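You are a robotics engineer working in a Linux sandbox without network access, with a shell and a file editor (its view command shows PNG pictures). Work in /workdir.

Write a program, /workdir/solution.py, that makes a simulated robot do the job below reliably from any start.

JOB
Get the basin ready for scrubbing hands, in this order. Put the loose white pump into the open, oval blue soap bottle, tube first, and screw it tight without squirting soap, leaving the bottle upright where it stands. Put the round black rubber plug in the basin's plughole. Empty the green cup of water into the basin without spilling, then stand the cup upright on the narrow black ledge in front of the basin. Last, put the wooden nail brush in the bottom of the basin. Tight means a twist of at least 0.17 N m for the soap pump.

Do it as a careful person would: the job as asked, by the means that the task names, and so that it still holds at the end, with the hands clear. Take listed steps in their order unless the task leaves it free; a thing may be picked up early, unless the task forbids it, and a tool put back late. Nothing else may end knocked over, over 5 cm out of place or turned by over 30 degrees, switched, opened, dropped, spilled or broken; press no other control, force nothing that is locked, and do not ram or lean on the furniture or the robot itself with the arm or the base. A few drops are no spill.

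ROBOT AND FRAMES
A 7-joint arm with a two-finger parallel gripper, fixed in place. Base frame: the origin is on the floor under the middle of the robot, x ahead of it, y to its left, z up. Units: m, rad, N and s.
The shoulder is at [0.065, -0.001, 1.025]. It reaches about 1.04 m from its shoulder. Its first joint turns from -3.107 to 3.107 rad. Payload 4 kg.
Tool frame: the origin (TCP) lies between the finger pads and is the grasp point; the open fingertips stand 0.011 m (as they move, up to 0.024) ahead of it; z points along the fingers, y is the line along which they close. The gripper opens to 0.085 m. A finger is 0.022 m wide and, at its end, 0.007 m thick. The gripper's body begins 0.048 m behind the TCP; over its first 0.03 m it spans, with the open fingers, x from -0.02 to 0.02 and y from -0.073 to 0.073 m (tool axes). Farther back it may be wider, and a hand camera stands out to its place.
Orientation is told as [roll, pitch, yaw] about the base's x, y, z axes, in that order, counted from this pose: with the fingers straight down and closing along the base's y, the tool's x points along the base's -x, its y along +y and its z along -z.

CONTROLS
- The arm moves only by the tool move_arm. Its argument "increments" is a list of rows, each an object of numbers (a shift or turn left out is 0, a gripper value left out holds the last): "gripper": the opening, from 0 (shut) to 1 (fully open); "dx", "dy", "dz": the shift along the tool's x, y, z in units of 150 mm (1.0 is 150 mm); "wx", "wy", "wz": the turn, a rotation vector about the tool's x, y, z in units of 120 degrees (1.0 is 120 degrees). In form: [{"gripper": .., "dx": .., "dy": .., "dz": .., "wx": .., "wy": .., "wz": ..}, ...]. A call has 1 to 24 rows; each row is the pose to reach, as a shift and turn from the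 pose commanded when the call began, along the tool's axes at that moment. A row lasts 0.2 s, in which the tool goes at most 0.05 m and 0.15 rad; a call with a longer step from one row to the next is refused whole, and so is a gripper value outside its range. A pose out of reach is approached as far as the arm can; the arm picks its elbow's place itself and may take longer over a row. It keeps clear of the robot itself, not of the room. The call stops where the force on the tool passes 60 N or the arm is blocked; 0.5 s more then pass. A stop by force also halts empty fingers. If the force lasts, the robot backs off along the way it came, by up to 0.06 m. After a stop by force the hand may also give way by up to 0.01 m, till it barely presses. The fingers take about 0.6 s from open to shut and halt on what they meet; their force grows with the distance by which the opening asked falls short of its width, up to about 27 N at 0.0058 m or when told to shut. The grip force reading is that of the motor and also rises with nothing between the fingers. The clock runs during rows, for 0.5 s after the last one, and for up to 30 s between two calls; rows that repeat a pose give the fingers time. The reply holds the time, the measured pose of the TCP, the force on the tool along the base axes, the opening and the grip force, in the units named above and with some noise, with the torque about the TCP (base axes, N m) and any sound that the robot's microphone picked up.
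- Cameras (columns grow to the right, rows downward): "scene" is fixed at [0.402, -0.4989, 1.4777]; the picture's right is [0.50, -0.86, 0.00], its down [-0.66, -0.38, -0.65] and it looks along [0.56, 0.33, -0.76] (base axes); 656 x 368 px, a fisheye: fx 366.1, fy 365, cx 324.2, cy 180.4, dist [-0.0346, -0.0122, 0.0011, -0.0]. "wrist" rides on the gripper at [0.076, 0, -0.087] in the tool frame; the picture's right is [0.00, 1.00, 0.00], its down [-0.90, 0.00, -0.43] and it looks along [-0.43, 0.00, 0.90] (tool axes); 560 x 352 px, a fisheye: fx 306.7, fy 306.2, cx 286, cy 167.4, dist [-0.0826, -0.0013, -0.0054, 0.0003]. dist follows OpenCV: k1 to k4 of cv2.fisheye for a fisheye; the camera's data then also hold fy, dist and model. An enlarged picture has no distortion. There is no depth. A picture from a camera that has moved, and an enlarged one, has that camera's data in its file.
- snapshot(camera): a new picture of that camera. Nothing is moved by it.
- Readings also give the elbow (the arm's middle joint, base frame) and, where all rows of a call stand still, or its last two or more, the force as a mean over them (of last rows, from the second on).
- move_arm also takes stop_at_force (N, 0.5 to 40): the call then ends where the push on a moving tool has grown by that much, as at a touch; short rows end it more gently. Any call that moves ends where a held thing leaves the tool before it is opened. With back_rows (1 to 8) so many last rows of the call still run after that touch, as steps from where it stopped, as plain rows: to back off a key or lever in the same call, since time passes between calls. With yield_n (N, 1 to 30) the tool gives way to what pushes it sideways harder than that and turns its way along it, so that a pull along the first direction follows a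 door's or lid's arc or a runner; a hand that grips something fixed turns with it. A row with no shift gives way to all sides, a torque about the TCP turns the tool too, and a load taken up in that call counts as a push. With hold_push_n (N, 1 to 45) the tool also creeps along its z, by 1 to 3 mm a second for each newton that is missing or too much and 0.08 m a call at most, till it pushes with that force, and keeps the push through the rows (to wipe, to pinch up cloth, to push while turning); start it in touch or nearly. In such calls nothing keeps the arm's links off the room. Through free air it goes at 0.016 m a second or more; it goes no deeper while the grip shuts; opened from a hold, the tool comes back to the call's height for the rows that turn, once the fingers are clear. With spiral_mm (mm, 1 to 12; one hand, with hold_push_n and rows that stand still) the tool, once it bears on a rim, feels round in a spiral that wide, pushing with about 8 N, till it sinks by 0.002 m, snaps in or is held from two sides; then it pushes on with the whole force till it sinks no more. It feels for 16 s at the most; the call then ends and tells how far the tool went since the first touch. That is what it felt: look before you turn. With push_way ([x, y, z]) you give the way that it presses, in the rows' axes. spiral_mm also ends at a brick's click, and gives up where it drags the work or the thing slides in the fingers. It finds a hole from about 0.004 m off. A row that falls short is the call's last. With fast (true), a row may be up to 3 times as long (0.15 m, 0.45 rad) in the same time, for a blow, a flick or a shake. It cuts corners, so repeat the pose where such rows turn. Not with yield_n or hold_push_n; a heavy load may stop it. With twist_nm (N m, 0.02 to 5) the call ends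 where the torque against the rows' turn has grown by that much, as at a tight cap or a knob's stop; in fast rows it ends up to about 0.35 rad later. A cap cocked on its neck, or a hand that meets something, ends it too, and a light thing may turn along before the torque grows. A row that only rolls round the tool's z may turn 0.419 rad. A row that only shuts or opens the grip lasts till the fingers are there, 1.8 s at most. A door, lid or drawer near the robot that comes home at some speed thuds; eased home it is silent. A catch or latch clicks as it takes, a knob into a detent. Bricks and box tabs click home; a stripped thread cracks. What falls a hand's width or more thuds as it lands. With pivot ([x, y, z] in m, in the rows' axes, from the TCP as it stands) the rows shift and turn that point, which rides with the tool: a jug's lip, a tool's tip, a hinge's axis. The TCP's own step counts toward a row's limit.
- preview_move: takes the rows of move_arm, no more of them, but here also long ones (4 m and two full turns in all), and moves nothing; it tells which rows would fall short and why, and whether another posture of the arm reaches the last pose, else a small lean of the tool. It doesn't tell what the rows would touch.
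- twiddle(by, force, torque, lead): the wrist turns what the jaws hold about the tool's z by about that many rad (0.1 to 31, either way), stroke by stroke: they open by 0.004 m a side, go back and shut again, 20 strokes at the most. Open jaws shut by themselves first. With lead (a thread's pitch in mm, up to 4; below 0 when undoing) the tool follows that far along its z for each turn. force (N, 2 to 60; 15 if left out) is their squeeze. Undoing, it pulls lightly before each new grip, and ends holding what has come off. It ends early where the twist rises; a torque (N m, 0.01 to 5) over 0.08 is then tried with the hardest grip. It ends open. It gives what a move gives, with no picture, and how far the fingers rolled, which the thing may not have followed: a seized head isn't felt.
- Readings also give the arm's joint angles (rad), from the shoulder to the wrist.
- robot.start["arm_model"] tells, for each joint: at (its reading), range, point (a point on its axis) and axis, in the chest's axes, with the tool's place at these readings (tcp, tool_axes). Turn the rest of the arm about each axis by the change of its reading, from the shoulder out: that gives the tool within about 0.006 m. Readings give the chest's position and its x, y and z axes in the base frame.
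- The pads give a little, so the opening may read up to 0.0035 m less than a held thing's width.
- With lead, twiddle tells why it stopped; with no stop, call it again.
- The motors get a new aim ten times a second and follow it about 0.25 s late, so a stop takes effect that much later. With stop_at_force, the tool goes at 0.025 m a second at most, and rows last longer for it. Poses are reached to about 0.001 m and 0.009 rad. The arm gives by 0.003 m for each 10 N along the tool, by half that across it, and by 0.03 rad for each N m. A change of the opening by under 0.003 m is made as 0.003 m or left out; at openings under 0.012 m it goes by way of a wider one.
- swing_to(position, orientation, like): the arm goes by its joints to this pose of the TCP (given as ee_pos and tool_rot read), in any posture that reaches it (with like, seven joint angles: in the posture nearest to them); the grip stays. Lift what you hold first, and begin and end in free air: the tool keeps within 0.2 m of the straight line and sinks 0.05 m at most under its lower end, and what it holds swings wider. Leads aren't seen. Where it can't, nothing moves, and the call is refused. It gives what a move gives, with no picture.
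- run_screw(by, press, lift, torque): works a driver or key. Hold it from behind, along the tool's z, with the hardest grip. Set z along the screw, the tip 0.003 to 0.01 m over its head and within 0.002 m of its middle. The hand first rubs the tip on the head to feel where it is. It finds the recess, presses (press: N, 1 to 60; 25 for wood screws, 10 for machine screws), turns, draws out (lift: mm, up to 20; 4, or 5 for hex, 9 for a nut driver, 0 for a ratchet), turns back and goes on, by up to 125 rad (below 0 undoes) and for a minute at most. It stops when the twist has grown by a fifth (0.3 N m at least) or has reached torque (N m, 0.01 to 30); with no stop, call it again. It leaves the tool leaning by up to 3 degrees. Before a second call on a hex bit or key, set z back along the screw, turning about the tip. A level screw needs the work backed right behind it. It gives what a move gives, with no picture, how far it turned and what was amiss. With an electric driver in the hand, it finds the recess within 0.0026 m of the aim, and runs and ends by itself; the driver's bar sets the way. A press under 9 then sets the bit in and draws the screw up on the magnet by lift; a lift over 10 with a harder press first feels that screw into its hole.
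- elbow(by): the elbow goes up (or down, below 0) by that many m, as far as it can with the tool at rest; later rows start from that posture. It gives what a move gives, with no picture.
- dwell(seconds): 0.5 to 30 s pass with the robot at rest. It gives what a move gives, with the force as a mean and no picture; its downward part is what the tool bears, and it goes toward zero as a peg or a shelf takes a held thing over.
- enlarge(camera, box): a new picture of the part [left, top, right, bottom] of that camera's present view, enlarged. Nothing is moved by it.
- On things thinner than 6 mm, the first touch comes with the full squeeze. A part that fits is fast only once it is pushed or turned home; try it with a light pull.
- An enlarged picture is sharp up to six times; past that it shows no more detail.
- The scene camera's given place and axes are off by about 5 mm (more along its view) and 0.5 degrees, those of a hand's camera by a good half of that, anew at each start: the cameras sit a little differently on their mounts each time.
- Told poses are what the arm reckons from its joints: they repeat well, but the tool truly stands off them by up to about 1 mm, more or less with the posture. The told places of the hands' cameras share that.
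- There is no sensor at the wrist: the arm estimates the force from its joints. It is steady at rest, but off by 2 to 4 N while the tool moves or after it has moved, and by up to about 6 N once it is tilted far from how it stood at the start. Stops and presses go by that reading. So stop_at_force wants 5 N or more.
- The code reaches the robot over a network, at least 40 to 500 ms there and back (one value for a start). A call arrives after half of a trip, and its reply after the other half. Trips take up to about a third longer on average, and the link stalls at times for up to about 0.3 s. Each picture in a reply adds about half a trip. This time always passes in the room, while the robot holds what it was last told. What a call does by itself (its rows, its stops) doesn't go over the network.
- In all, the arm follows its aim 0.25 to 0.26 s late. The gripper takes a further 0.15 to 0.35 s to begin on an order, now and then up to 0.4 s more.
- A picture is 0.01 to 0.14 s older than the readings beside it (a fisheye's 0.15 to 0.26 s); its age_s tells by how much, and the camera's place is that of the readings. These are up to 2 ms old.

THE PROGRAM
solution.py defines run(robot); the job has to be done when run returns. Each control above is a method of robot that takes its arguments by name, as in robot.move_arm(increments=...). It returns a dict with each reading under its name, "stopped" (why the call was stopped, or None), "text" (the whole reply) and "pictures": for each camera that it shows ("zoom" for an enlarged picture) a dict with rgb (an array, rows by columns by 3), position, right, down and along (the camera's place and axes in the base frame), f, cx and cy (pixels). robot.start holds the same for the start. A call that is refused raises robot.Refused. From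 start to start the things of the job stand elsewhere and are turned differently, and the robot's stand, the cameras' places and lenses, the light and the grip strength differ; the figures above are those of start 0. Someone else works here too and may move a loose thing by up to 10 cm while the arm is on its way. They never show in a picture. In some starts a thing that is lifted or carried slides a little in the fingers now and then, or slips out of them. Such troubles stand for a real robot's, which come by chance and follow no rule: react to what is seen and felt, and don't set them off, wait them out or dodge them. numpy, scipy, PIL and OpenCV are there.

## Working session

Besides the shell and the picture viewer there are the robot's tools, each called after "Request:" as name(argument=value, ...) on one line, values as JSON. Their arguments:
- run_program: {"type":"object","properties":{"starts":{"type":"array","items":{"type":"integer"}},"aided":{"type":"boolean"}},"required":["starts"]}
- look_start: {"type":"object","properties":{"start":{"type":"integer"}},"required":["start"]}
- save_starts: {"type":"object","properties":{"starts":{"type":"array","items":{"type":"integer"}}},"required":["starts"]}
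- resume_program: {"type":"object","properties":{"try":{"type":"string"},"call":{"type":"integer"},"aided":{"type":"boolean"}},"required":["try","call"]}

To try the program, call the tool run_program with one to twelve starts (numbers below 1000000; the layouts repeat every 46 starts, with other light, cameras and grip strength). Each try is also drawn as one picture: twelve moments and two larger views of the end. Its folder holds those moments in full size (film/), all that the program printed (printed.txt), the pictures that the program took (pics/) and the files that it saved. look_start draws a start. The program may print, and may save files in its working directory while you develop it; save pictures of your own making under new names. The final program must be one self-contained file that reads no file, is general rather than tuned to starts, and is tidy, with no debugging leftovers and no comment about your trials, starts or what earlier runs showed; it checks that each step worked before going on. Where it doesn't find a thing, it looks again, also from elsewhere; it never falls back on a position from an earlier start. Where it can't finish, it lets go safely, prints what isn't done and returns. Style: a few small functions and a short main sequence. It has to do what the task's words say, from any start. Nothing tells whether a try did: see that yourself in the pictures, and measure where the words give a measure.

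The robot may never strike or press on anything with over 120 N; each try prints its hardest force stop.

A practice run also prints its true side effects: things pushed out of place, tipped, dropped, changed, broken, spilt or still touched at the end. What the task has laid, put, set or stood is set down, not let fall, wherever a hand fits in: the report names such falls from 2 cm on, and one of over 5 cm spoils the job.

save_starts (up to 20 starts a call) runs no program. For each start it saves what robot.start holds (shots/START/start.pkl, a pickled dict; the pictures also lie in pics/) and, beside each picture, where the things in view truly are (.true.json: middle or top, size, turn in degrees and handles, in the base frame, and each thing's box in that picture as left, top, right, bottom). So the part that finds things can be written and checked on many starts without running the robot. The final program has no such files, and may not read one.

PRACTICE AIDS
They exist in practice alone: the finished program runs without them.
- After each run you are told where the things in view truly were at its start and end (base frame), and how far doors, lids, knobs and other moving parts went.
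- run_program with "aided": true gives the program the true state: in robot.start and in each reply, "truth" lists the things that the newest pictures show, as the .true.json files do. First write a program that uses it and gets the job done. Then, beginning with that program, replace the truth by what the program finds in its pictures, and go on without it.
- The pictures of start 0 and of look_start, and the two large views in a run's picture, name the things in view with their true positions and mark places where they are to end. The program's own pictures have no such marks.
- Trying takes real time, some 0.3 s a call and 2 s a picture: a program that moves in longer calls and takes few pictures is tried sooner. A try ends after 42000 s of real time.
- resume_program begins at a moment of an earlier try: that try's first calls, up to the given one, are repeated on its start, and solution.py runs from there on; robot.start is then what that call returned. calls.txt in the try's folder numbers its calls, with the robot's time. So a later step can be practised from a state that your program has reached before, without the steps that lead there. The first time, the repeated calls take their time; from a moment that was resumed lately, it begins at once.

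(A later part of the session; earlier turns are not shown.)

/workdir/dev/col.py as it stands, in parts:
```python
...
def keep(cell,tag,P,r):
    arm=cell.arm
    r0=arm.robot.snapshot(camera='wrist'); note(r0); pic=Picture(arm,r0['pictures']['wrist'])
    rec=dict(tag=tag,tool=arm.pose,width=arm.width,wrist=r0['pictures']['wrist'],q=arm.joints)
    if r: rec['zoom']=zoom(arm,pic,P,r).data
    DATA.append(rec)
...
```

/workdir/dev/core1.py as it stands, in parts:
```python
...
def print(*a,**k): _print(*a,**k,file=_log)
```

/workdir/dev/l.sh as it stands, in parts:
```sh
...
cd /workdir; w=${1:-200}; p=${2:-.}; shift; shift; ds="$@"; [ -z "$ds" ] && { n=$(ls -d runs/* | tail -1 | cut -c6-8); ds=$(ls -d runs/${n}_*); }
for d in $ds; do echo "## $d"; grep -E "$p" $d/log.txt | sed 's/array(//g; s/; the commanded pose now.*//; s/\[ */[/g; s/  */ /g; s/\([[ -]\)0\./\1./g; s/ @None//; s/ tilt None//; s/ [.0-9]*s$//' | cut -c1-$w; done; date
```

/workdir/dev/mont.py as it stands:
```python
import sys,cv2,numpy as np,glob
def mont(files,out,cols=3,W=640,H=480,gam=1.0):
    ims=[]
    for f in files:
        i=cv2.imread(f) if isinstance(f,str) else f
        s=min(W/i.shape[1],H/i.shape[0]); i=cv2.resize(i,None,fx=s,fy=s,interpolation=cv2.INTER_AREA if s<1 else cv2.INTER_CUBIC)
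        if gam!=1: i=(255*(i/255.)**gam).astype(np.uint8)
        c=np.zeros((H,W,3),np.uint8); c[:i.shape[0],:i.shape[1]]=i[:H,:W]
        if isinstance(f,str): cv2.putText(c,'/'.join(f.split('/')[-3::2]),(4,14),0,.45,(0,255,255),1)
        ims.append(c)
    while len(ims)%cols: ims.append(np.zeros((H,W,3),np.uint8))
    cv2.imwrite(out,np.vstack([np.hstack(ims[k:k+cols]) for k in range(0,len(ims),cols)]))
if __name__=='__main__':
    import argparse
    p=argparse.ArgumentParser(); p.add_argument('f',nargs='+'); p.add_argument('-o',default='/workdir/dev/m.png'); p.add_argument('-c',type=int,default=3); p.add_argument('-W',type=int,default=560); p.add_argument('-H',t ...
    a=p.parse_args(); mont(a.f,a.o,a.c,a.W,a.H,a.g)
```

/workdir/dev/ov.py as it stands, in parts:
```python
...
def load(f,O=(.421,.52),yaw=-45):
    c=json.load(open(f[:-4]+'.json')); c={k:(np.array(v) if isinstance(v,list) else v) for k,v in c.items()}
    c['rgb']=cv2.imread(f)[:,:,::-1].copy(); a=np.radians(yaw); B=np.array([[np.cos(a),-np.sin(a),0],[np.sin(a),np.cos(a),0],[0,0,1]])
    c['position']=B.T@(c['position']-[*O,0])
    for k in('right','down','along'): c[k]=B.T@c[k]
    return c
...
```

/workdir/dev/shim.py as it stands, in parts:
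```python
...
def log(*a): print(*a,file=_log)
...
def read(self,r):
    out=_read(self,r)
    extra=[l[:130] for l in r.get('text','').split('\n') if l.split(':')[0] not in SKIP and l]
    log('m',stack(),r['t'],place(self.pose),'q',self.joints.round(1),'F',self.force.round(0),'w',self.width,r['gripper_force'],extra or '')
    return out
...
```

```bash
cd /workdir/dev && sed -n '/===== insert_pump/,$p' ../runs/045_start221/log.txt | sed 's/array(//g; s/; the commanded pose now.*//; s/\[ */[/g; s/  */ /g; s/\([[ -]\)0\./\1./g; s/ @None//; s/ tilt None//; s/ [.0-9]*s$//' | cut -c1-200 | head -150
```

```text
===== insert_pump [3.3238 -.1256 2.9982]
m reach<travel<go_over<surve 66.4 [.1695 -.2733 1.0823] q [1. -.1 .2 1.9 . 1.1 -. ] F [-1. -. .] w .0853 .1 
m grip<go_over<survey 68.7 [.1688 -.2721 1.0822] q [1. -.1 .2 1.9 . 1.1 -. ] F [-. -1. 1.] w .0 33.6 
 f survey bottle .56 [-.0005 -.2522] -6 off 161.2 err [-14.1 -. ] 0 z .805 tilt 0
 f survey pump .72 [.0664 -.2308] 162 off 115.2 err [-1.5 2.8] 1 z .758 tilt 90
 f survey plug 1.23 [.2351 -.2704] 0 off 93.8 err [-2. 3.] 0 z .763 tilt 0
 f survey cup .75 [.4398 -.1805] 0 off 317.4 err [-.2 1.7] 0 z .794 tilt 0
 f survey brush .78 [-.2169 -.2559] -60 off 370.9 err [-4.9 2.7] -2 z .761 tilt 0
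m reach<travel<go_over<look_ 75.1 [.0272 -.2688 .9645] q [1. .1 .2 2.1 -.6 .7 1.4] F [-. . 2.] w .0 33.5 
m grip<go_over<look_at<locat 77.2 [.0269 -.2687 .9649] q [1. .1 .2 2.1 -.6 .7 1.4] F [. . 2.] w .0853 .0 
 f look_at<locate<locate_bott neck 1.14 [.0139 -.2513] 0 off 14.4 err [.3 .9] 0 z .805 tilt 0
m reach<travel<go_over<look_ 79.2 [.0405 -.2663 .9649] q [1. .1 .2 2.1 -.6 .8 1.5] F [-2. -1. 1.] w .0853 .0 
m grip<go_over<look_at<locat 80.3 [.0404 -.2664 .9647] q [1. .1 .2 2.1 -.6 .8 1.5] F [-2. -1. 1.] w .0853 .0 
 f look_at<locate<locate_bott neck 1.01 [.0139 -.2511] 0 off .2 err [.3 1.2] 0 z .805 tilt 0
 f locate_bottle<insert_pump bottle .66 [.0139 -.2511] -8 off .0 err [.3 1.2] -2 z .805 tilt 0
m reach<travel<go_over<look_ 83.5 [.1205 -.2463 .8613] q [.3 .6 -.1 2.1 -.9 .8 2.5] F [-1. -1. 2.] w .0853 .2 
m grip<go_over<look_at<locat 84.7 [.1205 -.2461 .8616] q [.3 .6 -.1 2.1 -.9 .8 2.5] F [-2. -1. 2.] w .0853 .2 
 f look_at<locate<take<take_p pump .78 [.0677 -.2328] 160 off 2.3 err [-.2 .9] -0 z .758 tilt 90
m reach<travel<take<take_pum 87.3 [.1355 -.2569 .883 ] q [.4 .4 -. 2.2 -.8 .8 2.2] F [-2. -. 2.] w .0853 .0 
m grip<take<take_pump<insert 89.0 [.1352 -.2567 .8831] q [.4 .4 -. 2.2 -.8 .8 2.2] F [-1. -. 1.] w .0485 .1 
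 f still_there<take<take_pump pump .77 [.0677 -.2328] 160 off .0 err [-.2 .9] -0 z .758 tilt 90
m take<take_pump<insert_pump 93.2 [.1358 -.257 .8221] q [.3 .6 -.1 2.2 -.9 .6 2.4] F [-1. -. 3.] w .0485 .0 
 f still_there<take<take_pump pump .82 [.0677 -.2328] 160 off .0 err [-.2 .9] -0 z .758 tilt 90
m take<take_pump<insert_pump 96.2 [.1204 -.2518 .7977] q [.4 .6 -.1 2.2 -1. .5 2.5] F [-. -. 2.] w .0485 .0 
 f still_there<take<take_pump pump .82 [.0692 -.2333] 160 off 1.6 err [1.3 .3] -0 z .758 tilt 90
m take<take_pump<insert_pump 99.3 [.1074 -.2458 .7708] q [.4 .7 -.2 2.2 -1.1 .4 2.6] F [-. -2. 2.] w .0485 .1 
m grip<take<take_pump<insert 100.9 [.1077 -.2459 .7705] q [.4 .7 -.2 2.2 -1.1 .4 2.6] F [-1. -1. 1.] w .0275 41.6 
 H pump in tool [-.6 1.4 .2] world [.9 1.1 -.5] tilt 90 expected 90 @ None None
 f insert_pump tube .69 [.0084 -.2059] 155 off 5.7
m reach<insert_pump 104.5 [.1079 -.2461 .8008] q [.4 .6 -.2 2.2 -1. .5 2.4] F [-. -1. -.] w .0275 42.1 
m reach<insert_pump 106.8 [.1084 -.2468 1.0007] q [.5 .2 -. 2. -.6 1. 1.8] F [-1. -1. .] w .0275 42.1 
m reach<travel<bring<insert_ 108.0 [.1088 -.2468 1.0403] q [.5 .1 -. 1.9 -.6 1.2 1.7] F [-1. -. .] w .0275 41.8 
!! refused swing_to it found no way there; nothing moved {'position': [.225, .36 , 1.04 ]), 'orientation': [-.001, -1.058, 2.183]), 'like': [.411, .328, .005, 2.07 , -1.075, 1.328, -.75 ])}
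m swing<swing<travel<bring<i 113.5 [.058 -.2617 1.029 ] q [.5 .2 . 2. -.8 1.2 .5] F [-1. 1. .] w .0275 41.0 
m swing<swing<travel<bring<i 118.2 [.0257 -.2543 1.0401] q [.4 .3 . 2.1 -1.1 1.3 -.7] F [-2. -. 1.] w .0275 41.4 
m reach<travel<bring<insert_ 119.5 [.025 -.2544 1.0073] q [.4 .4 -. 2.1 -1.1 1.3 -.6] F [-1. -. 2.] w .0275 41.7 
 H pump in tool [-1. .4 -2.9] world [2. -.8 2.3] tilt 2 expected 0 @ None None
 P -.4 .56
 P -.4 .47
 P .4 .59
 P 3.6 .65
 S bend 5.5 [.5643 . -2.5514] tilt -.7
m reach<insert_pump 122.8 [.0238 -.248 1.0077] q [.4 .4 -. 2.1 -1.1 1.3 -.7] F [-1. -1. 1.] w .0275 42.1 
 H pump in tool [-2.4 1.1 -.5] world [-.9 -1. 2.4] tilt 2 expected 0 @ None None
m insert_pump 129.1 [.0237 -.2535 .8923] q [.4 .7 -. 2.2 -1.2 1.1 -.3] F [-. 1. 3.] w .0275 41.2 
 H pump in tool [-2.1 .1 . ] world [-1. .1 1.8] tilt 2 expected 0 @ None None
m feel_for<insert_pump 131.1 [.0236 -.2536 .8862] q [.4 .7 -. 2.2 -1.3 1.1 -.3] F [-2. -1. 3.] w .0275 42.1 
m feel_for<insert_pump 133.5 [.0234 -.2539 .8793] q [.4 .7 -. 2.2 -1.3 1.1 -.2] F [-2. 1. 3.] w .0275 42.4 ["stopped in row 7: the force on the tool changed by as much as was asked
m feel_for<insert_pump 134.9 [.0224 -.2531 .8873] q [.4 .7 -. 2.2 -1.2 1.1 -.3] F [-1. . 2.] w .0275 41.4 
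m feel_for<insert_pump 137.4 [.0229 -.2525 .8797] q [.4 .7 -. 2.2 -1.3 1.1 -.2] F [-1. . 3.] w .0275 41.5 ["stopped in row 7: the force on the tool changed by as much as was asked
m feel_for<insert_pump 138.7 [.0228 -.255 .8874] q [.4 .7 -. 2.2 -1.2 1.1 -.3] F [-1. 2. 1.] w .0275 41.9 
m feel_for<insert_pump 141.1 [.0229 -.2545 .88 ] q [.4 .7 -. 2.2 -1.3 1.1 -.2] F [-1. -1. 3.] w .0275 41.8 ["stopped in row 7: the force on the tool changed by as much as was asked
m feel_for<insert_pump 142.4 [.0241 -.2533 .8873] q [.4 .7 -. 2.2 -1.2 1.1 -.3] F [-2. . .] w .0275 41.8 
m feel_for<insert_pump 144.7 [.024 -.2531 .8792] q [.4 .7 -. 2.2 -1.3 1.1 -.2] F [-. -. 4.] w .0275 41.7 ["stopped in row 7: the force on the tool changed by as much as was asked
m feel_for<insert_pump 146.1 [.0221 -.2543 .8875] q [.4 .7 -. 2.2 -1.3 1.1 -.3] F [. . -.] w .0275 42.3 
m feel_for<insert_pump 148.3 [.0217 -.2539 .8793] q [.4 .7 -. 2.2 -1.3 1.1 -.2] F [-1. -. 3.] w .0275 41.4 ["stopped in row 6: the force on the tool changed by as much as was asked
m feel_for<insert_pump 149.6 [.0243 -.2549 .8874] q [.4 .7 -. 2.2 -1.2 1.1 -.3] F [-3. 1. 1.] w .0275 41.6 
m feel_for<insert_pump 152.2 [.0241 -.2545 .8786] q [.4 .7 -. 2.2 -1.3 1.1 -.2] F [-1. -. 3.] w .0275 42.4 ["stopped in row 8: the force on the tool changed by as much as was asked
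m feel_for<insert_pump 153.6 [.0225 -.2521 .8876] q [.4 .7 -. 2.2 -1.2 1.1 -.3] F [-1. -. 1.] w .0275 42.1 
m feel_for<insert_pump 156.0 [.0226 -.252 .879 ] q [.4 .7 -. 2.2 -1.3 1.1 -.2] F [-. 1. 3.] w .0275 42.0 ["stopped in row 7: the force on the tool changed by as much as was asked
m feel_for<insert_pump 157.3 [.0229 -.2552 .8869] q [.4 .7 -. 2.2 -1.3 1.1 -.2] F [-2. 1. 1.] w .0275 41.8 
m feel_for<insert_pump 159.7 [.0224 -.2554 .879 ] q [.4 .7 -.1 2.2 -1.3 1.1 -.2] F [-1. -. 3.] w .0275 41.7 ["stopped in row 7: the force on the tool changed by as much as was asked
m feel_for<insert_pump 161.0 [.0246 -.2528 .8869] q [.4 .7 -. 2.2 -1.2 1.1 -.3] F [-2. -. 1.] w .0275 41.4 
m feel_for<insert_pump 163.3 [.0247 -.2527 .8792] q [.4 .7 -.1 2.2 -1.2 1.1 -.2] F [-1. . 4.] w .0275 41.8 ["stopped in row 7: the force on the tool changed by as much as was asked
m feel_for<insert_pump 164.7 [.0213 -.253 .8868] q [.4 .7 -.1 2.2 -1.2 1.1 -.3] F [1. . 2.] w .0275 41.6 
m feel_for<insert_pump 167.1 [.0219 -.253 .8787] q [.4 .7 -.1 2.2 -1.3 1.1 -.2] F [-2. . 3.] w .0275 41.7 ["stopped in row 7: the force on the tool changed by as much as was asked
m feel_for<insert_pump 168.4 [.0238 -.2557 .8868] q [.4 .7 -.1 2.2 -1.2 1.1 -.3] F [-1. -. 1.] w .0275 41.7 
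m feel_for<insert_pump 170.8 [.0236 -.2559 .879 ] q [.4 .7 -.1 2.2 -1.3 1.1 -.2] F [-3. 2. 3.] w .0275 41.7 ["stopped in row 7: the force on the tool changed by as much as was asked
m feel_for<insert_pump 172.3 [.0237 -.2517 .8873] q [.4 .7 -.1 2.2 -1.2 1.1 -.3] F [-1. -2. 1.] w .0275 41.6 
m feel_for<insert_pump 174.8 [.0234 -.2513 .8783] q [.4 .7 -.1 2.2 -1.3 1.1 -.2] F [-1. 1. 3.] w .0275 41.5 ["stopped in row 8: the force on the tool changed by as much as was asked
m feel_for<insert_pump 176.1 [.0214 -.2543 .887 ] q [.4 .7 -.1 2.2 -1.2 1.1 -.3] F [-1. 2. 2.] w .0275 42.0 
m feel_for<insert_pump 178.5 [.021 -.2546 .8786] q [.4 .7 -.1 2.2 -1.3 1.1 -.2] F [-1. . 4.] w .0275 42.0 ["stopped in row 7: the force on the tool changed by as much as was asked
m feel_for<insert_pump 179.9 [.0254 -.255 .8869] q [.4 .7 -.1 2.2 -1.2 1.1 -.3] F [-2. 1. 2.] w .0275 41.4 
m feel_for<insert_pump 182.4 [.0252 -.2545 .8786] q [.4 .8 -.1 2.2 -1.2 1.1 -.2] F [-2. -. 3.] w .0275 41.4 ["stopped in row 7: the force on the tool changed by as much as was asked
m feel_for<insert_pump 183.7 [.022 -.251 .8869] q [.4 .7 -.1 2.2 -1.2 1.1 -.3] F [. -1. 2.] w .0275 41.8 
m feel_for<insert_pump 186.3 [.022 -.2514 .8783] q [.4 .7 -.1 2.2 -1.3 1.1 -.2] F [-1. . 4.] w .0275 41.8 ["stopped in row 8: the force on the tool changed by as much as was asked
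m feel_for<insert_pump 187.6 [.0224 -.2563 .8866] q [.4 .7 -.1 2.2 -1.2 1.1 -.2] F [-1. 1. 1.] w .0275 41.8 
m feel_for<insert_pump 190.0 [.0228 -.256 .8781] q [.4 .7 -.1 2.2 -1.3 1.1 -.2] F [-2. . 4.] w .0275 41.5 ["stopped in row 7: the force on the tool changed by as much as was asked
m feel_for<insert_pump 191.4 [.0261 -.2523 .8867] q [.4 .7 -.1 2.2 -1.2 1.1 -.3] F [-1. -2. 1.] w .0275 42.1 
m feel_for<insert_pump 193.8 [.0246 -.2522 .8783] q [.4 .7 -.1 2.2 -1.2 1.1 -.2] F [-1. 1. 4.] w .0275 42.1 ["stopped in row 7: the force on the tool changed by as much as was asked
m feel_for<insert_pump 195.1 [.0205 -.2536 .8874] q [.4 .7 -.1 2.2 -1.2 1.1 -.3] F [. 1. .] w .0275 41.8 
m feel_for<insert_pump 197.8 [.02 -.2538 .8776] q [.4 .7 -.1 2.2 -1.3 1.1 -.2] F [. . 3.] w .0275 42.0 ["stopped in row 8: the force on the tool changed by as much as was asked
m feel_for<insert_pump 199.2 [.0258 -.2555 .8874] q [.4 .7 -.1 2.2 -1.2 1.1 -.3] F [-2. -. 1.] w .0275 41.8 
m feel_for<insert_pump 201.7 [.025 -.2561 .8778] q [.3 .8 -.1 2.2 -1.2 1.1 -.2] F [-1. . 4.] w .0275 41.9 ["stopped in row 8: the force on the tool changed by as much as was asked
m feel_for<insert_pump 203.1 [.0232 -.2501 .8872] q [.4 .7 -.1 2.2 -1.2 1.1 -.3] F [-1. -1. 2.] w .0275 41.5 
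m feel_for<insert_pump 204.8 [.0229 -.2505 .8863] q [.4 .7 -.1 2.2 -1.2 1.1 -.3] F [-2. -. 2.] w .0275 41.7 ["stopped in row 4: the force on the tool changed by as much as was asked
m feel_for<insert_pump 206.2 [.0214 -.2558 .8873] q [.4 .7 -.1 2.2 -1.2 1.1 -.3] F [-2. . 1.] w .0275 41.8 
m feel_for<insert_pump 208.8 [.0214 -.2557 .8774] q [.4 .8 -.1 2.2 -1.3 1.1 -.2] F [-1. -. 3.] w .0275 42.1 ["stopped in row 8: the force on the tool changed by as much as was asked
m grip<let_go<insert_pump 210.3 [.0205 -.256 .8775] q [.4 .7 -.1 2.2 -1.3 1.1 -.2] F [-1. . 2.] w .0505 .1 
m let_go<insert_pump 212.4 [.0726 -.2658 .9667] q [.3 .5 -. 2.1 -1. 1.3 -.5] F [-1. -. -.] w .0505 .0 
===== tighten_pump [3.3238 -.1256 2.9982]
m reach<travel<go_over<look_ 214.0 [.0731 -.2656 1.0395] q [.3 .4 -. 2. -1. 1.4 -.7] F [-1. -. .] w .0505 .0 
m swing<travel<go_over<look_ 218.1 [.0291 -.2784 1.0398] q [1.1 -.1 -. 2.1 -.2 .7 .3] F [1. . -.] w .0505 .1 
m reach<travel<go_over<look_ 219.4 [.0297 -.2775 1.0033] q [1.1 -.1 -. 2.2 -.2 .6 .4] F [. 1. 2.] w .0505 .1 
m grip<go_over<look_at<locat 221.0 [.0297 -.2775 1.0032] q [1.1 -.1 -. 2.2 -.2 .6 .4] F [. 1. 2.] w .0853 .1 
 f look_at<locate<locate_bott spout .59 [-.0037 -.2609] 98 off 20.1 err [-26.5 -15. ] 5 z .827 tilt 21
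m reach<travel<go_over<look_ 223.6 [.0124 -.2882 1.0029] q [1.1 -.1 -.1 2.2 -.1 .6 .3] F [2. . 1.] w .0853 .0 
m grip<go_over<look_at<locat 224.8 [.0128 -.2878 1.0028] q [1.1 -.1 -.1 2.2 -.1 .6 .3] F [2. 1. .] w .0853 .1 
 f look_at<locate<locate_bott spout .64 [-.0036 -.2607] 97 off .3 err [-26.3 -14.8] 4 z .827 tilt 21
 f locate_bottle<locate_spout bottle .09 [-.0036 -.2607] 77 off .0 err [-16.4 -9.2] 83 z .805 tilt 0
m reach<travel<twist_head<ti 228.5 [-.0046 -.2608 .951 ] q [1.2 .3 -.1 1.8 . 1. .5] F [-. -1. 1.] w .0853 .0 
m grip<twist_head<tighten_pu 230.0 [-.0043 -.261 .9508] q [1.2 .3 -.1 1.8 . 1. .5] F [. -1. 1.] w .0452 .1 
m twist_head<tighten_pump 234.3 [-.0031 -.2608 .9512] q [.8 .4 -.6 1.8 .2 1. 2.6] F [-. -1. .] w .0452 .0 
m twist_head<tighten_pump 237.2 [-.0041 -.2604 .9048] q [.8 .4 -.5 1.9 .3 .9 2.5] F [2. . 3.] w .0452 .7 
m reach<twist_head<tighten_p 238.4 [-.003 -.2602 .9042] q [.8 .4 -.5 1.9 .3 .9 2.6] F [2. 1. 8.] w .0455 1.9 
m reach<twist_head<tighten_p 239.5 [-.0026 -.2605 .9035] q [.8 .4 -.5 1.9 .3 .9 2.6] F [3. -2. 13.] w .0465 3.4 
m reach<twist_head<tighten_p 240.6 [-.0032 -.2598 .9025] q [.8 .4 -.5 1.9 .3 .9 2.6] F [4. -1. 14.] w .0473 3.5 
m reach<twist_head<tighten_p 242.7 [-.0046 -.2627 .8941] q [.8 .5 -.5 1.9 .3 .9 2.6] F [1. -. 1.] w .0425 .6 ['stopped in row 1: the held thing left the tool; the commanded pose is now the measured on
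!! the arm was stopped on its way reach<twist_head<tighten_p
m press<free_hand 244.3 [-.0044 -.2627 .8941] q [.8 .5 -.5 1.9 .3 .9 2.6] F [. -. 1.] w .0452 .5 
m grip<let_go<free_hand 245.9 [-.0046 -.2628 .893 ] q [.8 .5 -.5 1.9 .3 .9 2.6] F [. . 1.] w .0653 .1 
m let_go<free_hand 248.0 [-.0037 -.2623 1.024 ] q [.7 .3 -.6 1.6 .2 1.3 2.7] F [. -1. -.] w .0653 .1 
m swing<travel<go_over<look_ 250.9 [.0237 -.2452 1.0025] q [.8 .4 . 1.6 -.4 1.4 2.2] F [-1. -1. 1.] w .0653 .1 
m grip<go_over<look_at<locat 252.5 [.0236 -.2452 1.0025] q [.8 .4 . 1.6 -.4 1.4 2.2] F [-1. -1. .] w .0853 .1 
 f look_at<locate<locate_bott spout .65 [-.0071 -.2575] 88 off 4.7 err [-29.2 -11. ] 4 z .827 tilt 21
 f locate_bottle<locate_spout bottle .06 [-.0071 -.2575] 34 off .0 err [-17.9 -6.7] 39 z .805 tilt 0
m reach<travel<twist_head<ti 257.4 [-.0075 -.2573 .9513] q [1.4 .3 .3 1.8 -.1 1. .5] F [1. . 1.] w .0853 .0 
m grip<twist_head<tighten_pu 258.9 [-.0075 -.2572 .9513] q [1.4 .3 .3 1.8 -.1 1. .5] F [1. 1. 1.] w .0452 .0 
m twist_head<tighten_pump 263.3 [-.0064 -.2574 .9509] q [1.1 .3 -.2 1.8 .1 1. 2.6] F [-. -1. -.] w .0452 .0 
m twist_head<tighten_pump 266.1 [-.0073 -.2585 .9046] q [1.1 .4 -.2 1.9 .1 .9 2.6] F [1. -1. 1.] w .0452 .2 
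m reach<twist_head<tighten_p 267.2 [-.0067 -.2564 .9047] q [1.1 .4 -.2 1.9 .1 .9 2.6] F [1. -2. 8.] w .0455 .8 
m reach<twist_head<tighten_p 268.4 [-.0067 -.2576 .9039] q [1.1 .4 -.2 1.9 .1 .9 2.6] F [3. -3. 14.] w .0465 3.1 
m reach<twist_head<tighten_p 269.9 [-.0069 -.2567 .9002] q [1.1 .4 -.2 1.9 .1 .9 2.6] F [4. -1. 12.] w .0495 8.2 
m reach<twist_head<tighten_p 272.2 [-.0072 -.2567 .9011] q [1.1 .4 -.2 1.9 .1 .9 2.6] F [2. -2. 1.] w .0447 .4 ['stopped in row 1: the held thing left the tool; the commanded pose is now the measured 
!! the arm was stopped on its way reach<twist_head<tighten_p
m press<free_hand 273.8 [-.0072 -.2573 .9007] q [1.1 .4 -.2 1.9 .1 .9 2.6] F [1. -2. .] w .044 .1 
m grip<let_go<free_hand 275.3 [-.0073 -.2572 .9007] q [1.1 .4 -.2 1.9 .1 .9 2.6] F [1. -2. -.] w .064 .1 
m let_go<free_hand 277.6 [-.0083 -.2575 1.0308] q [1. .3 -.3 1.6 .1 1.3 2.6] F [-. -1. -.] w .064 .1 
m reach<travel<go_over<look_ 279.9 [.0089 -.2299 1.0016] q [.9 .6 -.2 1.3 -.2 1.6 2.4] F [-3. -1. .] w .064 .0 
m grip<go_over<look_at<locat 281.4 [.0091 -.23 1.0019] q [.9 .6 -.2 1.3 -.2 1.6 2.4] F [-3. -. .] w .0853 .1 
 f look_at<locate<locate_bott spout .67 [-.0075 -.2585] 91 off 1.0 err [-28.2 -13.3] 4 z .827 tilt 21
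 f locate_bottle<locate_spout bottle .09 [-.0075 -.2585] 61 off .0 err [-16.9 -7.7] 66 z .805 tilt 0
m reach<travel<twist_head<ti 286.9 [-.0075 -.2581 .9514] q [1.4 .3 .2 1.8 -.1 1. .5] F [. -1. -.] w .0853 .1 
m grip<twist_head<tighten_pu 288.5 [-.0078 -.2583 .9513] q [1.4 .3 .2 1.8 -.1 1. .5] F [. -1. .] w .0452 .0 
m twist_head<tighten_pump 292.8 [-.007 -.2587 .9507] q [1. .3 -.2 1.8 .1 1. 2.6] F [. . 1.] w .0452 .1 
m twist_head<tighten_pump 295.6 [-.0075 -.2585 .9052] q [1. .4 -.2 1.9 .1 .9 2.6] F [. -1. 1.] w .0452 .1 
m reach<twist_head<tighten_p 296.8 [-.0077 -.2584 .9042] q [1.1 .4 -.2 1.9 .1 .9 2.6] F [. -2. 7.] w .0452 1.3 
m reach<twist_head<tighten_p 298.0 [-.0073 -.2583 .9038] q [1.1 .4 -.2 1.9 .1 .9 2.6] F [3. -4. 12.] w .046 2.9 
m reach<twist_head<tighten_p 299.3 [-.0066 -.2578 .9005] q [1. .4 -.2 1.9 .1 .9 2.6] F [3. -. 12.] w .0488 7.5 
m reach<twist_head<tighten_p 301.0 [-.0077 -.2582 .9007] q [1. .4 -.2 1.9 .1 .9 2.6] F [3. . 11.] w .0473 6.8 
m grip<twist_head<tighten_pu 303.2 [-.008 -.2569 .9031] q [1. .4 -.2 1.9 .1 .9 2.6] F [3. -. 15.] w .038 33.8 
!! the pump's head is not between the fingers twist_head<tighten_pump
m press<free_hand 305.2 [-.0084 -.2582 .9071] q [1. .4 -.3 1.8 .1 .9 2.6] F [2. -1. 8.] w .0213 40.1 
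m grip<let_go<free_hand 307.1 [-.0083 -.2583 .9072] q [1. .4 -.3 1.8 .1 .9 2.6] F [1. -1. 1.] w .0455 .1 
m let_go<free_hand 309.3 [-.0084 -.2596 1.0272] q [1. .3 -.3 1.6 .1 1.3 2.6] F [. . -.] w .0455 .1 
m reach<travel<go_over<look_ 311.5 [.0084 -.2307 1.0022] q [.9 .6 -.2 1.3 -.2 1.6 2.4] F [-1. . 1.] w .0455 .1 
m grip<go_over<look_at<locat 313.3 [.0079 -.2311 1.0027] q [.9 .6 -.2 1.3 -.2 1.6 2.4] F [-1. -1. 1.] w .0853 .1 
 f look_at<locate<locate_bott spout .68 [-.0193 -.2657] 99 off 13.8 err [-20.9 -21.2] 5 z .827 tilt 20
m reach<travel<go_over<look_ 316.1 [.003 -.2441 1.0027] q [.8 .5 -.1 1.5 -.3 1.5 2.3] F [-1. . -1.] w .0853 .2 
m grip<go_over<look_at<locat 317.2 [.0029 -.244 1.0026] q [.8 .5 -.1 1.5 -.3 1.5 2.3] F [-2. 1. -1.] w .0853 .1 
```

View /workdir/runs/045_start221/film.png

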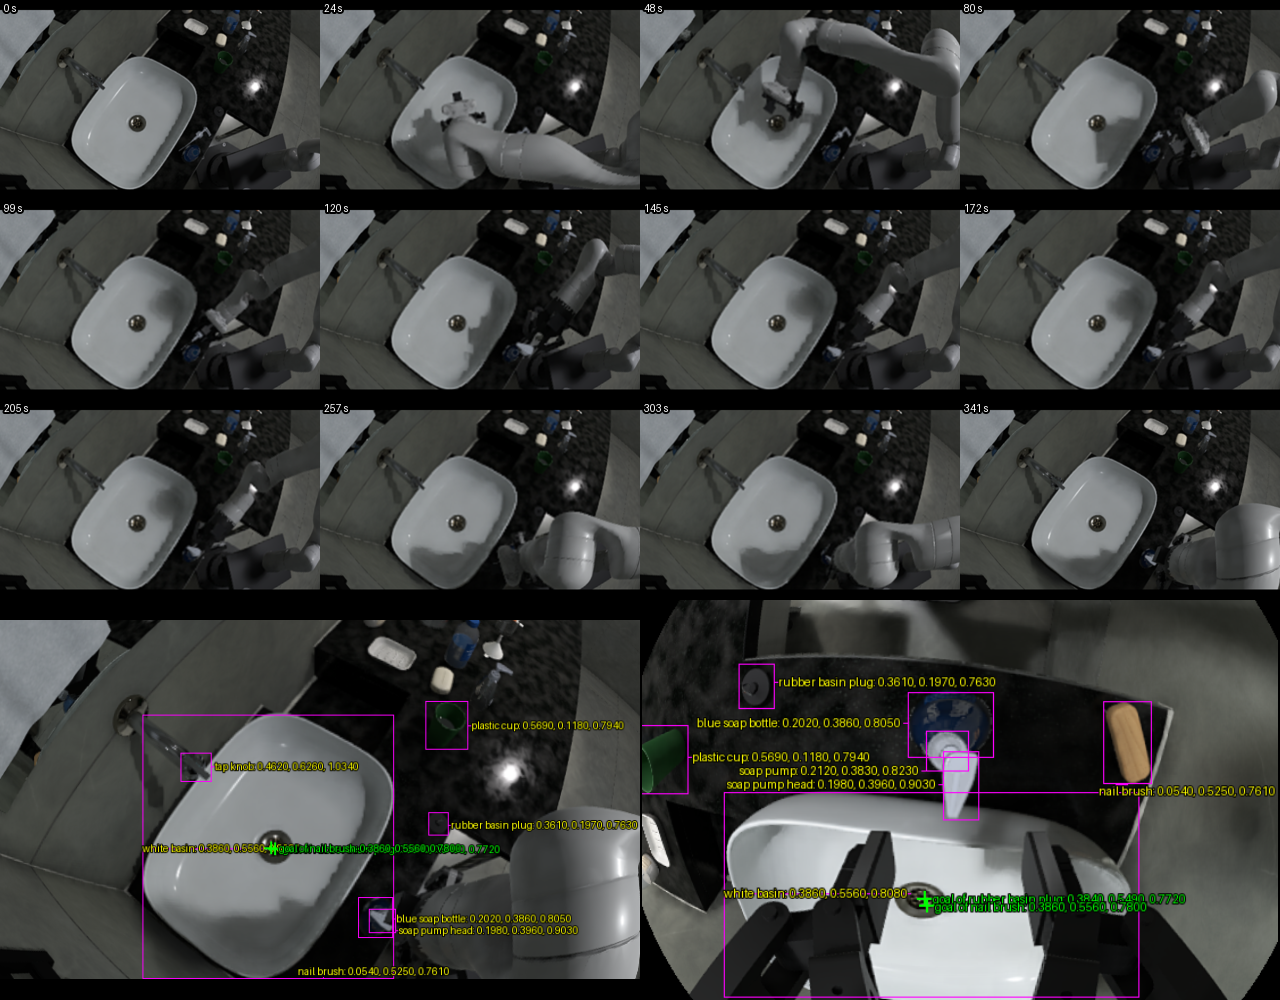

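```bash
cd /workdir && for d in runs/045_* runs/037_* runs/036_* runs/035_*; do [ -f $d/log.txt ] || continue; python3 - $d <<'E'
import sys,re
d=sys.argv[1]; L=open(d+'/log.txt').read().split('\n'); out=[]; dabs=[]; above=None
def flush():
    global dabs
    if dabs: out.append('   dabs(%d): '%len(dabs)+' '.join('%.1f'%x for x in dabs[:34])); dabs=[]
for l in L:
    if l.startswith('m feel_for<insert_pump'):
        z=float(re.search(r'\[([^\]]*)\]',l).group(1).split()[2])
        if 'stopped' in l or (above is not None and above-z>.015): dabs.append((z-above+.004)*1000)
        elif above is None or len(dabs)==0: above=z
    else:
        if l.startswith('m '): flush(); above=None
        if 'H pump' in l or l.startswith('  S ') or ' neck ' in l or (l.startswith('!!') and 'pump' in l and 'refused' not in l): out.append('  '+re.sub(r'\s+',' ',l).replace('look_at<locate<locate_bott','').replace('@ None None','').replace('0.','.')[:110])
print(d); print('\n'.join(o for o in out if 'tilt 90' not in o))
E
done 2>&1 | cut -c1-220 | head -120
```

```text
runs/045_start217
   f  neck 1.17 [ .0139 -.2488] 0 off 12.8 err [ 1.2 -1. ] 0 z .805 tilt 0 @None .0s
   f  neck 1.07 [ .0139 -.2486] 0 off .2 err [ 1.2 -.8] 0 z .805 tilt 0 @None .0s
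   H pump in tool [2.9 .5 1.3] world [ .2 -.5 -3.2] tilt 0 expected 0 
   S bend 3.0 [. . .] tilt .0
   H pump in tool [3.2 .3 1.8] world [-.1 -.4 -3.6] tilt 0 expected 0 
   H pump in tool [2.5 .6 1.4] world [-.1 -.6 -2.8] tilt 0 expected 0 
   dabs(60): 0.7 0.8 0.8 0.7 0.8 1.2 1.0 1.1 1.5 1.5 1.6 1.8 1.5 1.6 1.7 2.0 2.0 1.6 1.8 1.8 1.9 1.9 2.1 2.1 2.1 2.2 2.2 2.3 2.6 2.3 2.0 2.5 2.2 2.4
   f  neck 1.20 [ .0137 -.2493] 0 off 12.5 err [ .9 -1.5] 0 z .805 tilt 0 @None .0s
   f  neck 1.06 [ .0137 -.2495] 0 off .2 err [ .9 -1.7] 0 z .805 tilt 0 @None .0s
   H pump in tool [2.7 .4 1.9] world [-.3 -.3 -3.3] tilt 0 expected 0 
   S bend 2.6 [. . .] tilt .0
   H pump in tool [2.8 .3 1.7] world [-.2 -.3 -3.3] tilt 0 expected 0 
   H pump in tool [2.2 .2 2.3] world [-.9 . -3.1] tilt 0 expected 0 
   dabs(7): 2.3 2.4 2.2 2.4 2.8 2.5 -6.5
runs/045_start218
   f  neck 1.15 [ .0143 -.2503] 0 off 11.3 err [ . -.9] 0 z .805 tilt 0 @None .0s
   H pump in tool [-.1 -1.1 .1] world [-.3 1.1 -. ] tilt 1 expected 0 
   S bend 1.3 [. . .] tilt .0
   H pump in tool [-.5 -.5 -.1] world [-.3 .4 .4] tilt 1 expected 0 
   H pump in tool [-.7 -.5 .4] world [-.8 .4 .2] tilt 1 expected 0 
   dabs(1): -11.4
runs/045_start219
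   f  neck 1.17 [ .0144 -.2484] 0 off 13.7 err [1.6 .9] 0 z .805 tilt 0 @None .1s
   f  neck 1.01 [ .0142 -.2482] 0 off .3 err [1.3 1.1] 0 z .805 tilt 0 @None .0s
   H pump in tool [-.2 .5 .4] world [-.6 -.2 .1] tilt 1 expected 0 
   S bend 4.3 [ 3.7565 . -9.6774] tilt -7.2
   H pump in tool [-8.1 .2 13.8] world [-13.3 7.5 4.8] tilt 7 expected 0 
   H pump in tool [-9.8 -.2 16.5] world [-15.7 9.2 6. ] tilt 11 expected 0 
  !! no rim is felt feel_for<insert_pump
   dabs(2): -5.0 -18.9
   f  neck 1.13 [ .0267 -.2541] 0 off 12.0 err [.5 .1] 0 z .805 tilt 0 @None .0s
   H pump in tool [ .8 .6 -.1] world [ .1 -.7 -.7] tilt 0 expected 0 
   S bend 4.7 [. . .] tilt .0
   H pump in tool [ .2 1. -.4] world [-.1 -1.1 . ] tilt 1 expected 0 
   H pump in tool [.2 .4 .1] world [-.2 -.3 -.3] tilt 0 expected 0 
   dabs(31): -2.4 -2.9 -2.6 -2.2 -2.2 -2.1 -1.6 -1.5 -0.8 -1.2 -1.2 -1.0 -0.5 -0.4 0.2 0.1 0.3 0.5 0.9 1.1 1.0 1.4 1.3 1.4 4.1 1.4 1.3 1.5 1.4 1.7 -7.3
runs/045_start220
   f  neck 1.16 [ .013 -.2487] 0 off 12.3 err [-.7 -1.1] 0 z .805 tilt 0 @None .0s
   f  neck 1.10 [ .013 -.2487] 0 off .0 err [-.7 -1.1] 0 z .805 tilt 0 @None .0s
   H pump in tool [ .1 -.7 -.3] world [.2 .8 .1] tilt 0 expected 0 
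   S bend 3.4 [. . .] tilt .0
   H pump in tool [-.6 .2 -.3] world [-.1 -.2 .6] tilt 0 expected 0 
   H pump in tool [ .1 -.5 -.1] world [.1 .5 . ] tilt 0 expected 0 
   dabs(1): -10.4
runs/045_start221
   f  neck 1.14 [ .0139 -.2513] 0 off 14.4 err [.3 .9] 0 z .805 tilt 0 @None .0s
   f  neck 1.01 [ .0139 -.2511] 0 off .2 err [.3 1.2] 0 z .805 tilt 0 @None .0s
   H pump in tool [-1. .4 -2.9] world [ 2. -.8 2.3] tilt 2 expected 0 
   S bend 5.5 [ .5643 . -2.5514] tilt -.7
   H pump in tool [-2.4 1.1 -.5] world [-.9 -1. 2.4] tilt 2 expected 0 
   H pump in tool [-2.1 .1 . ] world [-1. .1 1.8] tilt 2 expected 0 
   dabs(21): -2.9 -2.5 -2.2 -3.0 -2.9 -3.6 -3.2 -3.2 -3.0 -3.5 -3.2 -3.9 -3.6 -3.6 -3.9 -4.1 -3.9 -4.6 -4.4 4.1 -4.8
  !! the pump's head is not between the fingers twist_head<tighten_pump
  !! the pump's head is not between the fingers twist_head<tighten_pump
runs/045_start222
   f  neck 1.15 [ .0117 -.2516] 0 off 12.5 err [-.2 -.1] 0 z .805 tilt 0 @None .0s
   f  neck 1.07 [ .0117 -.2516] 0 off .0 err [-.2 -.1] 0 z .805 tilt 0 @None .0s
   H pump in tool [ .7 -1. 1.5] world [-.8 .8 -1.5] tilt 0 expected 0 
   S bend 1.3 [. . .] tilt .0
   H pump in tool [ .2 -.3 1.5] world [-1.1 .1 -1.2] tilt 0 expected 0 
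   H pump in tool [-.1 -.2 1.5] world [-1.3 -. -.9] tilt 1 expected 0 
   dabs(6): -0.7 -0.4 -0.7 -0.5 -0.4 -9.4
runs/037_start200
   f  neck 1.06 [ .0122 -.2518] 0 off 12.9 err [-1.2 -.7] 0 z .805 tilt 0 @None .0s
   f  neck .94 [ .0124 -.2516] 0 off .3 err [-1. -.5] 0 z .805 tilt 0 @None .1s
   H pump in tool [.9 .9 . ] world [-1. .4 -.7] tilt 0 expected 0 
   S bend 1.7 [. . .] tilt .0
   H pump in tool [.7 .5 .4] world [-.4 .3 -.8] tilt 0 expected 0 
   H pump in tool [ .4 .3 -.2] world [-.5 . -.2] tilt 0 expected 0 
   dabs(31): -1.1 -1.2 -1.3 -1.1 -1.1 -1.2 -1.2 -1.1 -1.0 -0.8 -1.1 -1.2 -1.1 -0.9 -1.1 -1.1 -0.8 -1.2 -1.0 -1.2 -1.0 -1.1 -1.0 -1.1 -1.1 -1.1 -1.1 -1.0 -0.9 -1.0 -10.4
runs/037_start201
   f  neck 1.11 [ .0132 -.2511] 0 off 13.7 err [-.3 -1.2] 0 z .805 tilt 0 @None .1s
   f  neck .95 [ .0132 -.2511] 0 off .0 err [-.3 -1.2] 0 z .805 tilt 0 @None .0s
   H pump in tool [ .6 -.6 .5] world [ . .6 -.8] tilt 0 expected 0 
   S bend 2.1 [. . .] tilt .0
   H pump in tool [1.1 . .9] world [-.2 . -1.4] tilt 0 expected 0 
   H pump in tool [ .3 -.1 .6] world [-.3 .2 -.5] tilt 0 expected 0 
   dabs(4): -0.9 -0.7 -0.9 -10.1
runs/037_start212
   f  neck 1.07 [ .0142 -.2487] 0 off 13.4 err [.5 .2] 0 z .805 tilt 0 @None .0s
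   f  neck .94 [ .0147 -.2489] 0 off .5 err [ 1. -.] 0 z .805 tilt 0 @None .0s
   H pump in tool [-.7 .4 1.2] world [-1.3 -.7 -.2] tilt 0 expected 0 
   S bend 5.1 [. . .] tilt .0
   H pump in tool [-.6 1. .4] world [-.5 -1.1 .3] tilt 0 expected 0 
   H pump in tool [-.6 .6 .5] world [-.6 -.8 .1] tilt 0 expected 0 
   dabs(1): -11.2
runs/037_start213
   f  neck 1.11 [ .0117 -.2506] 0 off 12.3 err [.2 .1] 0 z .805 tilt 0 @None .0s
   f  neck 1.02 [ .0115 -.2506] 0 off .2 err [-. .1] 0 z .805 tilt 0 @None .1s
   H pump in tool [.1 .1 1.4] world [ .7 .7 -1. ] tilt 0 expected 0 
   S bend 3.4 [. . .] tilt .0
   H pump in tool [-.3 .5 1.1] world [ .4 1.1 -.4] tilt 0 expected 0 
   H pump in tool [-.5 -.1 1.2] world [ 1. .7 -.4] tilt 0 expected 0 
   dabs(8): -1.4 -1.6 -1.8 -1.5 -1.7 -1.6 -1.5 -10.9
runs/037_start217
   f  neck 1.18 [ .0137 -.2501] 0 off 12.6 err [ .9 -1. ] 0 z .805 tilt 0 @None .0s
   f  neck 1.04 [ .0139 -.2501] 0 off .2 err [ 1.2 -1. ] 0 z .805 tilt 0 @None .0s
   H pump in tool [ 2.2 .2 -1.6] world [ 2.4 -.7 -1.1] tilt 1 expected 1 
   S bend 1.7 [-1.4315 . -1.6069] tilt -.7
   H pump in tool [1.7 .5 1.6] world [-.6 -.4 -2.2] tilt 1 expected 0 
   H pump in tool [1.7 .1 1.6] world [-.6 -.1 -2.2] tilt 1 expected 0 
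   dabs(4): 1.1 1.1 1.1 -7.8
runs/037_start218
   f  neck 1.09 [ .0138 -.25 ] 0 off 1.8 err [-.5 -.7] 0 z .805 tilt 0 @None .0s
   H pump in tool [-.7 .6 -. ] world [-.3 -.6 .6] tilt 0 expected 0 
   S bend 3.0 [. . .] tilt .0
   H pump in tool [-1.2 .9 .6] world [-1. -1.1 .6] tilt 0 expected 0 
   H pump in tool [-.7 1. .7] world [-.8 -1.2 . ] tilt 0 expected 0 
   dabs(4): -1.4 -1.2 -1.4 -10.4
runs/036_start200

runs/035_start200
```

```bash
cd /workdir/dev && cat mkres.py xr.py | cut -c1-260; grep -n "" ../runs/045_start221/calls.txt | sed -n 36,70p | cut -c1-150; grep -A8 "^m reach<travel<bring<insert" ../runs/045_start219/log.txt | grep -E "^  [PS]"; ls
```

```text
# mkres.py run_dir name first_step : state as kept when `name` was first gripped
import pickle,sys,base64,zlib,numpy as np
d,name,step=sys.argv[1:4]
k=[r for r in pickle.load(open(f'/workdir/runs/{d}/keep.pkl','rb')) if r['name']==name][0]
s=pickle.load(open('/workdir/shots/%d/start.pkl'%(int(d.split('start')[1])%46),'rb'))
lens={a:b for a,b in k['wrist'].items() if a in('f','fy','cx','cy','dist','model')}
st=dict(base=k['base'].tolist(),mount=k['mount'].tolist(),things={n:p.tolist() for n,p in k['things'].items()},model=s['arm_model'],lens=lens)
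open('xr.py','w').write(f'''
array=np.array; ST={st!r}
STEPS=STEPS[{step}:]
_spy=Spy.__init__
def spy(s,r):
    _spy(s,r); s.start=dict(r.start,arm_model=ST['model'],pictures=dict(wrist=dict(ST['lens'],rgb=np.zeros((352,560,3)))))
Spy.__init__=spy
def init(self,robot):
    _init(self,robot); CELL[:]=[self]; self.arm.set_frame(np.linalg.inv(ST['base'])); self.arm.mount=np.array(ST['mount']); self.things.update({{n:np.array(p) for n,p in ST['things'].items()}})
Cell.__init__=init
''')

array=np.array; ST={'base': [[0.7071067811865475, -0.7071067811865476, 0.0, 0.02049686842217376], [0.7071067811865476, 0.7071067811865475, 0.0, -0.7672883491689168], [0.0, 0.0, 1.0, 0.0], [0.0, 0.0, 0.0, 1.0]], 'mount': [[1.0, 0.0, 0.0, 0.0008748462605486252],
STEPS=STEPS[5:]
_spy=Spy.__init__
def spy(s,r):
    _spy(s,r); s.start=dict(r.start,arm_model=ST['model'],pictures=dict(wrist=dict(ST['lens'],rgb=np.zeros((352,560,3)))))
Spy.__init__=spy
def init(self,robot):
    _init(self,robot); CELL[:]=[self]; self.arm.set_frame(np.linalg.inv(ST['base'])); self.arm.mount=np.array(ST['mount']); self.things.update({n:np.array(p) for n,p in ST['things'].items()})
Cell.__init__=init
36:36 89.5 s snapshot
37:37 93.2 s move_arm
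38:38 93.7 s snapshot
39:39 96.2 s move_arm
40:40 96.6 s snapshot
41:41 99.3 s move_arm
42:42 100.9 s move_arm
43:43 101.3 s snapshot
44:44 101.9 s enlarge
45:45 102.6 s enlarge
46:46 104.5 s move_arm
47:47 106.8 s move_arm
48:48 108.0 s move_arm
49:49 113.5 s swing_to
50:50 118.2 s swing_to
51:51 119.5 s move_arm
52:52 119.9 s snapshot
53:53 120.7 s enlarge
54:54 121.4 s enlarge
55:55 122.8 s move_arm
56:56 123.2 s snapshot
57:57 129.1 s move_arm
58:58 129.6 s snapshot
59:59 131.1 s move_arm
60:60 133.5 s move_arm
61:61 134.9 s move_arm
62:62 137.4 s move_arm
63:63 138.7 s move_arm
64:64 141.1 s move_arm
65:65 142.4 s move_arm
66:66 144.7 s move_arm
67:67 146.1 s move_arm
68:68 148.3 s move_arm
69:69 149.6 s move_arm
70:70 152.2 s move_arm
  P 0.0 0.54
  P 0.0 0.48
  P 0.0 0.63
  P 22.0 0.67
  S bend 4.3 [ 3.7565  0.     -9.6774] tilt -7.2
  P 0.0 0.65
  P 0.0 0.55
  P -0.4 0.59
  P 0.0 0.63
  S bend 4.7 [0. 0. 0.] tilt 0.0
aid.py
b.sh
bottle.pkl
col.py
core1.py
dd.py
e1.py
e2.py
e3.py
e4.py
e5.py
e6.py
e7.py
ed.py
l.sh
last.sh
lib.py
lib0.py
lp.py
m.png
m0.txt
m1.txt
m2.png
m_scene0.png
m_scene1.png
m_scene2.png
m_wrist0.png
m_wrist1.png
m_wrist2.png
mk.sh
mkres.py
mock.py
mont.py
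ov.py
p1_arm.py
p2_plan.py
p3_cam.py
p4_task.py
pic.py
room.py
room2.py
shim.py
t1.py
t10.py
t11.py
t12.py
t13.py
t14.py
t15.py
t16.py
t17.py
t18.py
t19.py
t2.py
t20.py
t21.py
t22.py
t23.py
t24.py
t25.py
t26.py
t27.py
t28.py
t29.py
t3.py
t30.py
t31.py
t32.py
t33.py
t34.py
t4.py
t40.py
t41.py
t42.py
t43.py
t44.py
t45.py
t46.py
t47.py
t5.py
t6.py
t7.py
t8.py
t9.py
tab.py
tab2.py
v.png
x1.py
x2.py
x3.py
x4.py
x5.py
xr.py
```

```bash
cd /workdir/dev && python3 - <<'E'
import pickle,numpy as np,cv2
K=pickle.load(open('../runs/045_start219/keep.pkl','rb'))
S=[k for k in K if k['name']=='slide'][0]
ims=[cv2.resize(p['data']['rgb'],(400,400)) for p in S['pics']]
print([p['data']['rgb'].shape for p in S['pics']])
cv2.imwrite('v.png',np.vstack([np.hstack(ims[:2]),np.hstack(ims[2:])])[...,::-1])
E
python3 - <<'E'
import pickle,numpy as np
np.set_printoptions(precision=4,suppress=True)
K=pickle.load(open('/workdir/runs/045_start221/keep.pkl','rb'))
for k in K: print(k['name'],k.get('tool',np.eye(4))[:3,3],list(k.get('things',{})))
E
```

```text
[(560, 560, 3), (560, 560, 3), (560, 560, 3), (560, 560, 3)]
pump [ 0.1077 -0.2459  0.7705] ['plughole', 'bottle', 'plug', 'cup', 'brush', 'neck']
pump [ 0.025  -0.2544  1.0073] ['plughole', 'bottle', 'plug', 'cup', 'brush', 'neck']
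slide [0. 0. 0.] []
pump [ 0.0238 -0.248   1.0077] ['plughole', 'bottle', 'plug', 'cup', 'brush', 'neck']
pump [ 0.0237 -0.2535  0.8923] ['plughole', 'bottle', 'plug', 'cup', 'brush', 'neck']
```

View /workdir/dev/v.png

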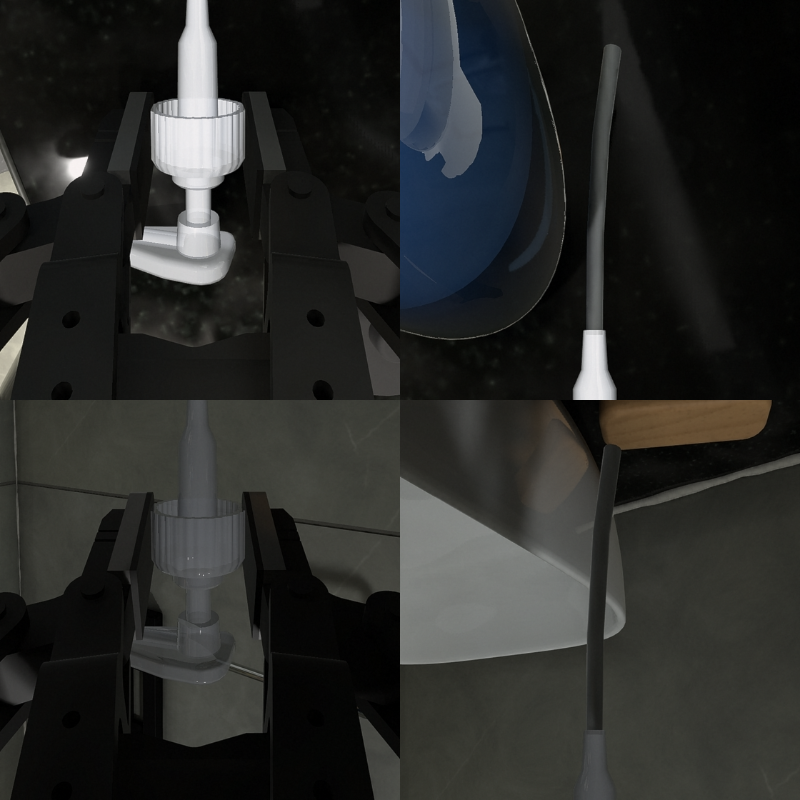

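```bash
cd /workdir/dev && cat lib.py | head -40 | cut -c1-200; ls ../runs/*/keep.pkl | wc -l; grep -l "slide" t*.py; python3 - <<'E'
import pickle,glob
for f in sorted(glob.glob('/workdir/runs/*/keep.pkl')):
    K=pickle.load(open(f,'rb'))
    try: n=[len(k['pics']) for k in K if k['name']=='slide']
    except Exception as e: n=repr(e)
    if n: print(f[14:-9],n,end='; ')
E
```

```text
import json,glob,re,pickle,sys,cv2,numpy as np,types
src=''.join(open(f'/workdir/dev/{p}.py').read() for p in('p1_arm','p2_plan','p3_cam','p4_task'))
exec(compile(src,'sol','exec'))
from mont import mont
np.set_printoptions(precision=4,suppress=True,linewidth=200)
def loadpic(f):
    d=json.load(open(f[:-4]+'.json')); d['rgb']=cv2.imread(f)[:,:,::-1].copy(); return d
def mkpic(d,base,mount,width=.085):
    cam=base@frame(d['right'],d['down'],d['along'],d['position'])
    arm=types.SimpleNamespace(base=base,mount=mount,width=width,pose=cam@np.linalg.inv(CAMERA))
    return Picture(arm,d)
def show(rgb): return np.ascontiguousarray(np.clip(rgb,0,255).astype(np.uint8)[:,:,::-1])
def finds(pat):
    for f in sorted(glob.glob(f'/workdir/runs/{pat}/finds.pkl')):
        for r in pickle.load(open(f,'rb')):
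            r['run']=f.split('/')[-2]; yield r
def pic(r):
    p=Picture.__new__(Picture); p.data=dict(r['data'],rgb=cv2.imdecode(r['data']['rgb'],1)); p.rgb=p.data['rgb'].astype(np.float32); p.pose=r['pose']; p.free=cv2.imdecode(r['free'],0).astype(np.float3
53
t24.py
t27.py
t28.py
t29.py
t30.py
t31.py
032_start201 [4, 4]; 032_start203 [4]; 032_start205 [4]; 032_start206 [4]; 032_start207 [4]; 032_start208 [4]; 032_start209 [4]; 032_start210 [4]; 032_start211 [4]; 034_start200 [4]; 034_start201 [4]; 034_start205 [4]; 034_start212 [4]; 034_start213 [4]; 034_start214 [4]; 034_start215 [4]; 034_start216 [4]; 034_start217 [4, 4]; 034_start218 [4]; 037_start200 [4]; 037_start201 [4]; 037_start212 [4]; 037_start213 [4]; 037_start217 [4]; 037_start218 [4]; 045_start217 [4, 4]; 045_start218 [4]; 045_start219 [4, 4]; 045_start220 [4]; 045_start221 [4]; 045_start222 [4]; 
```

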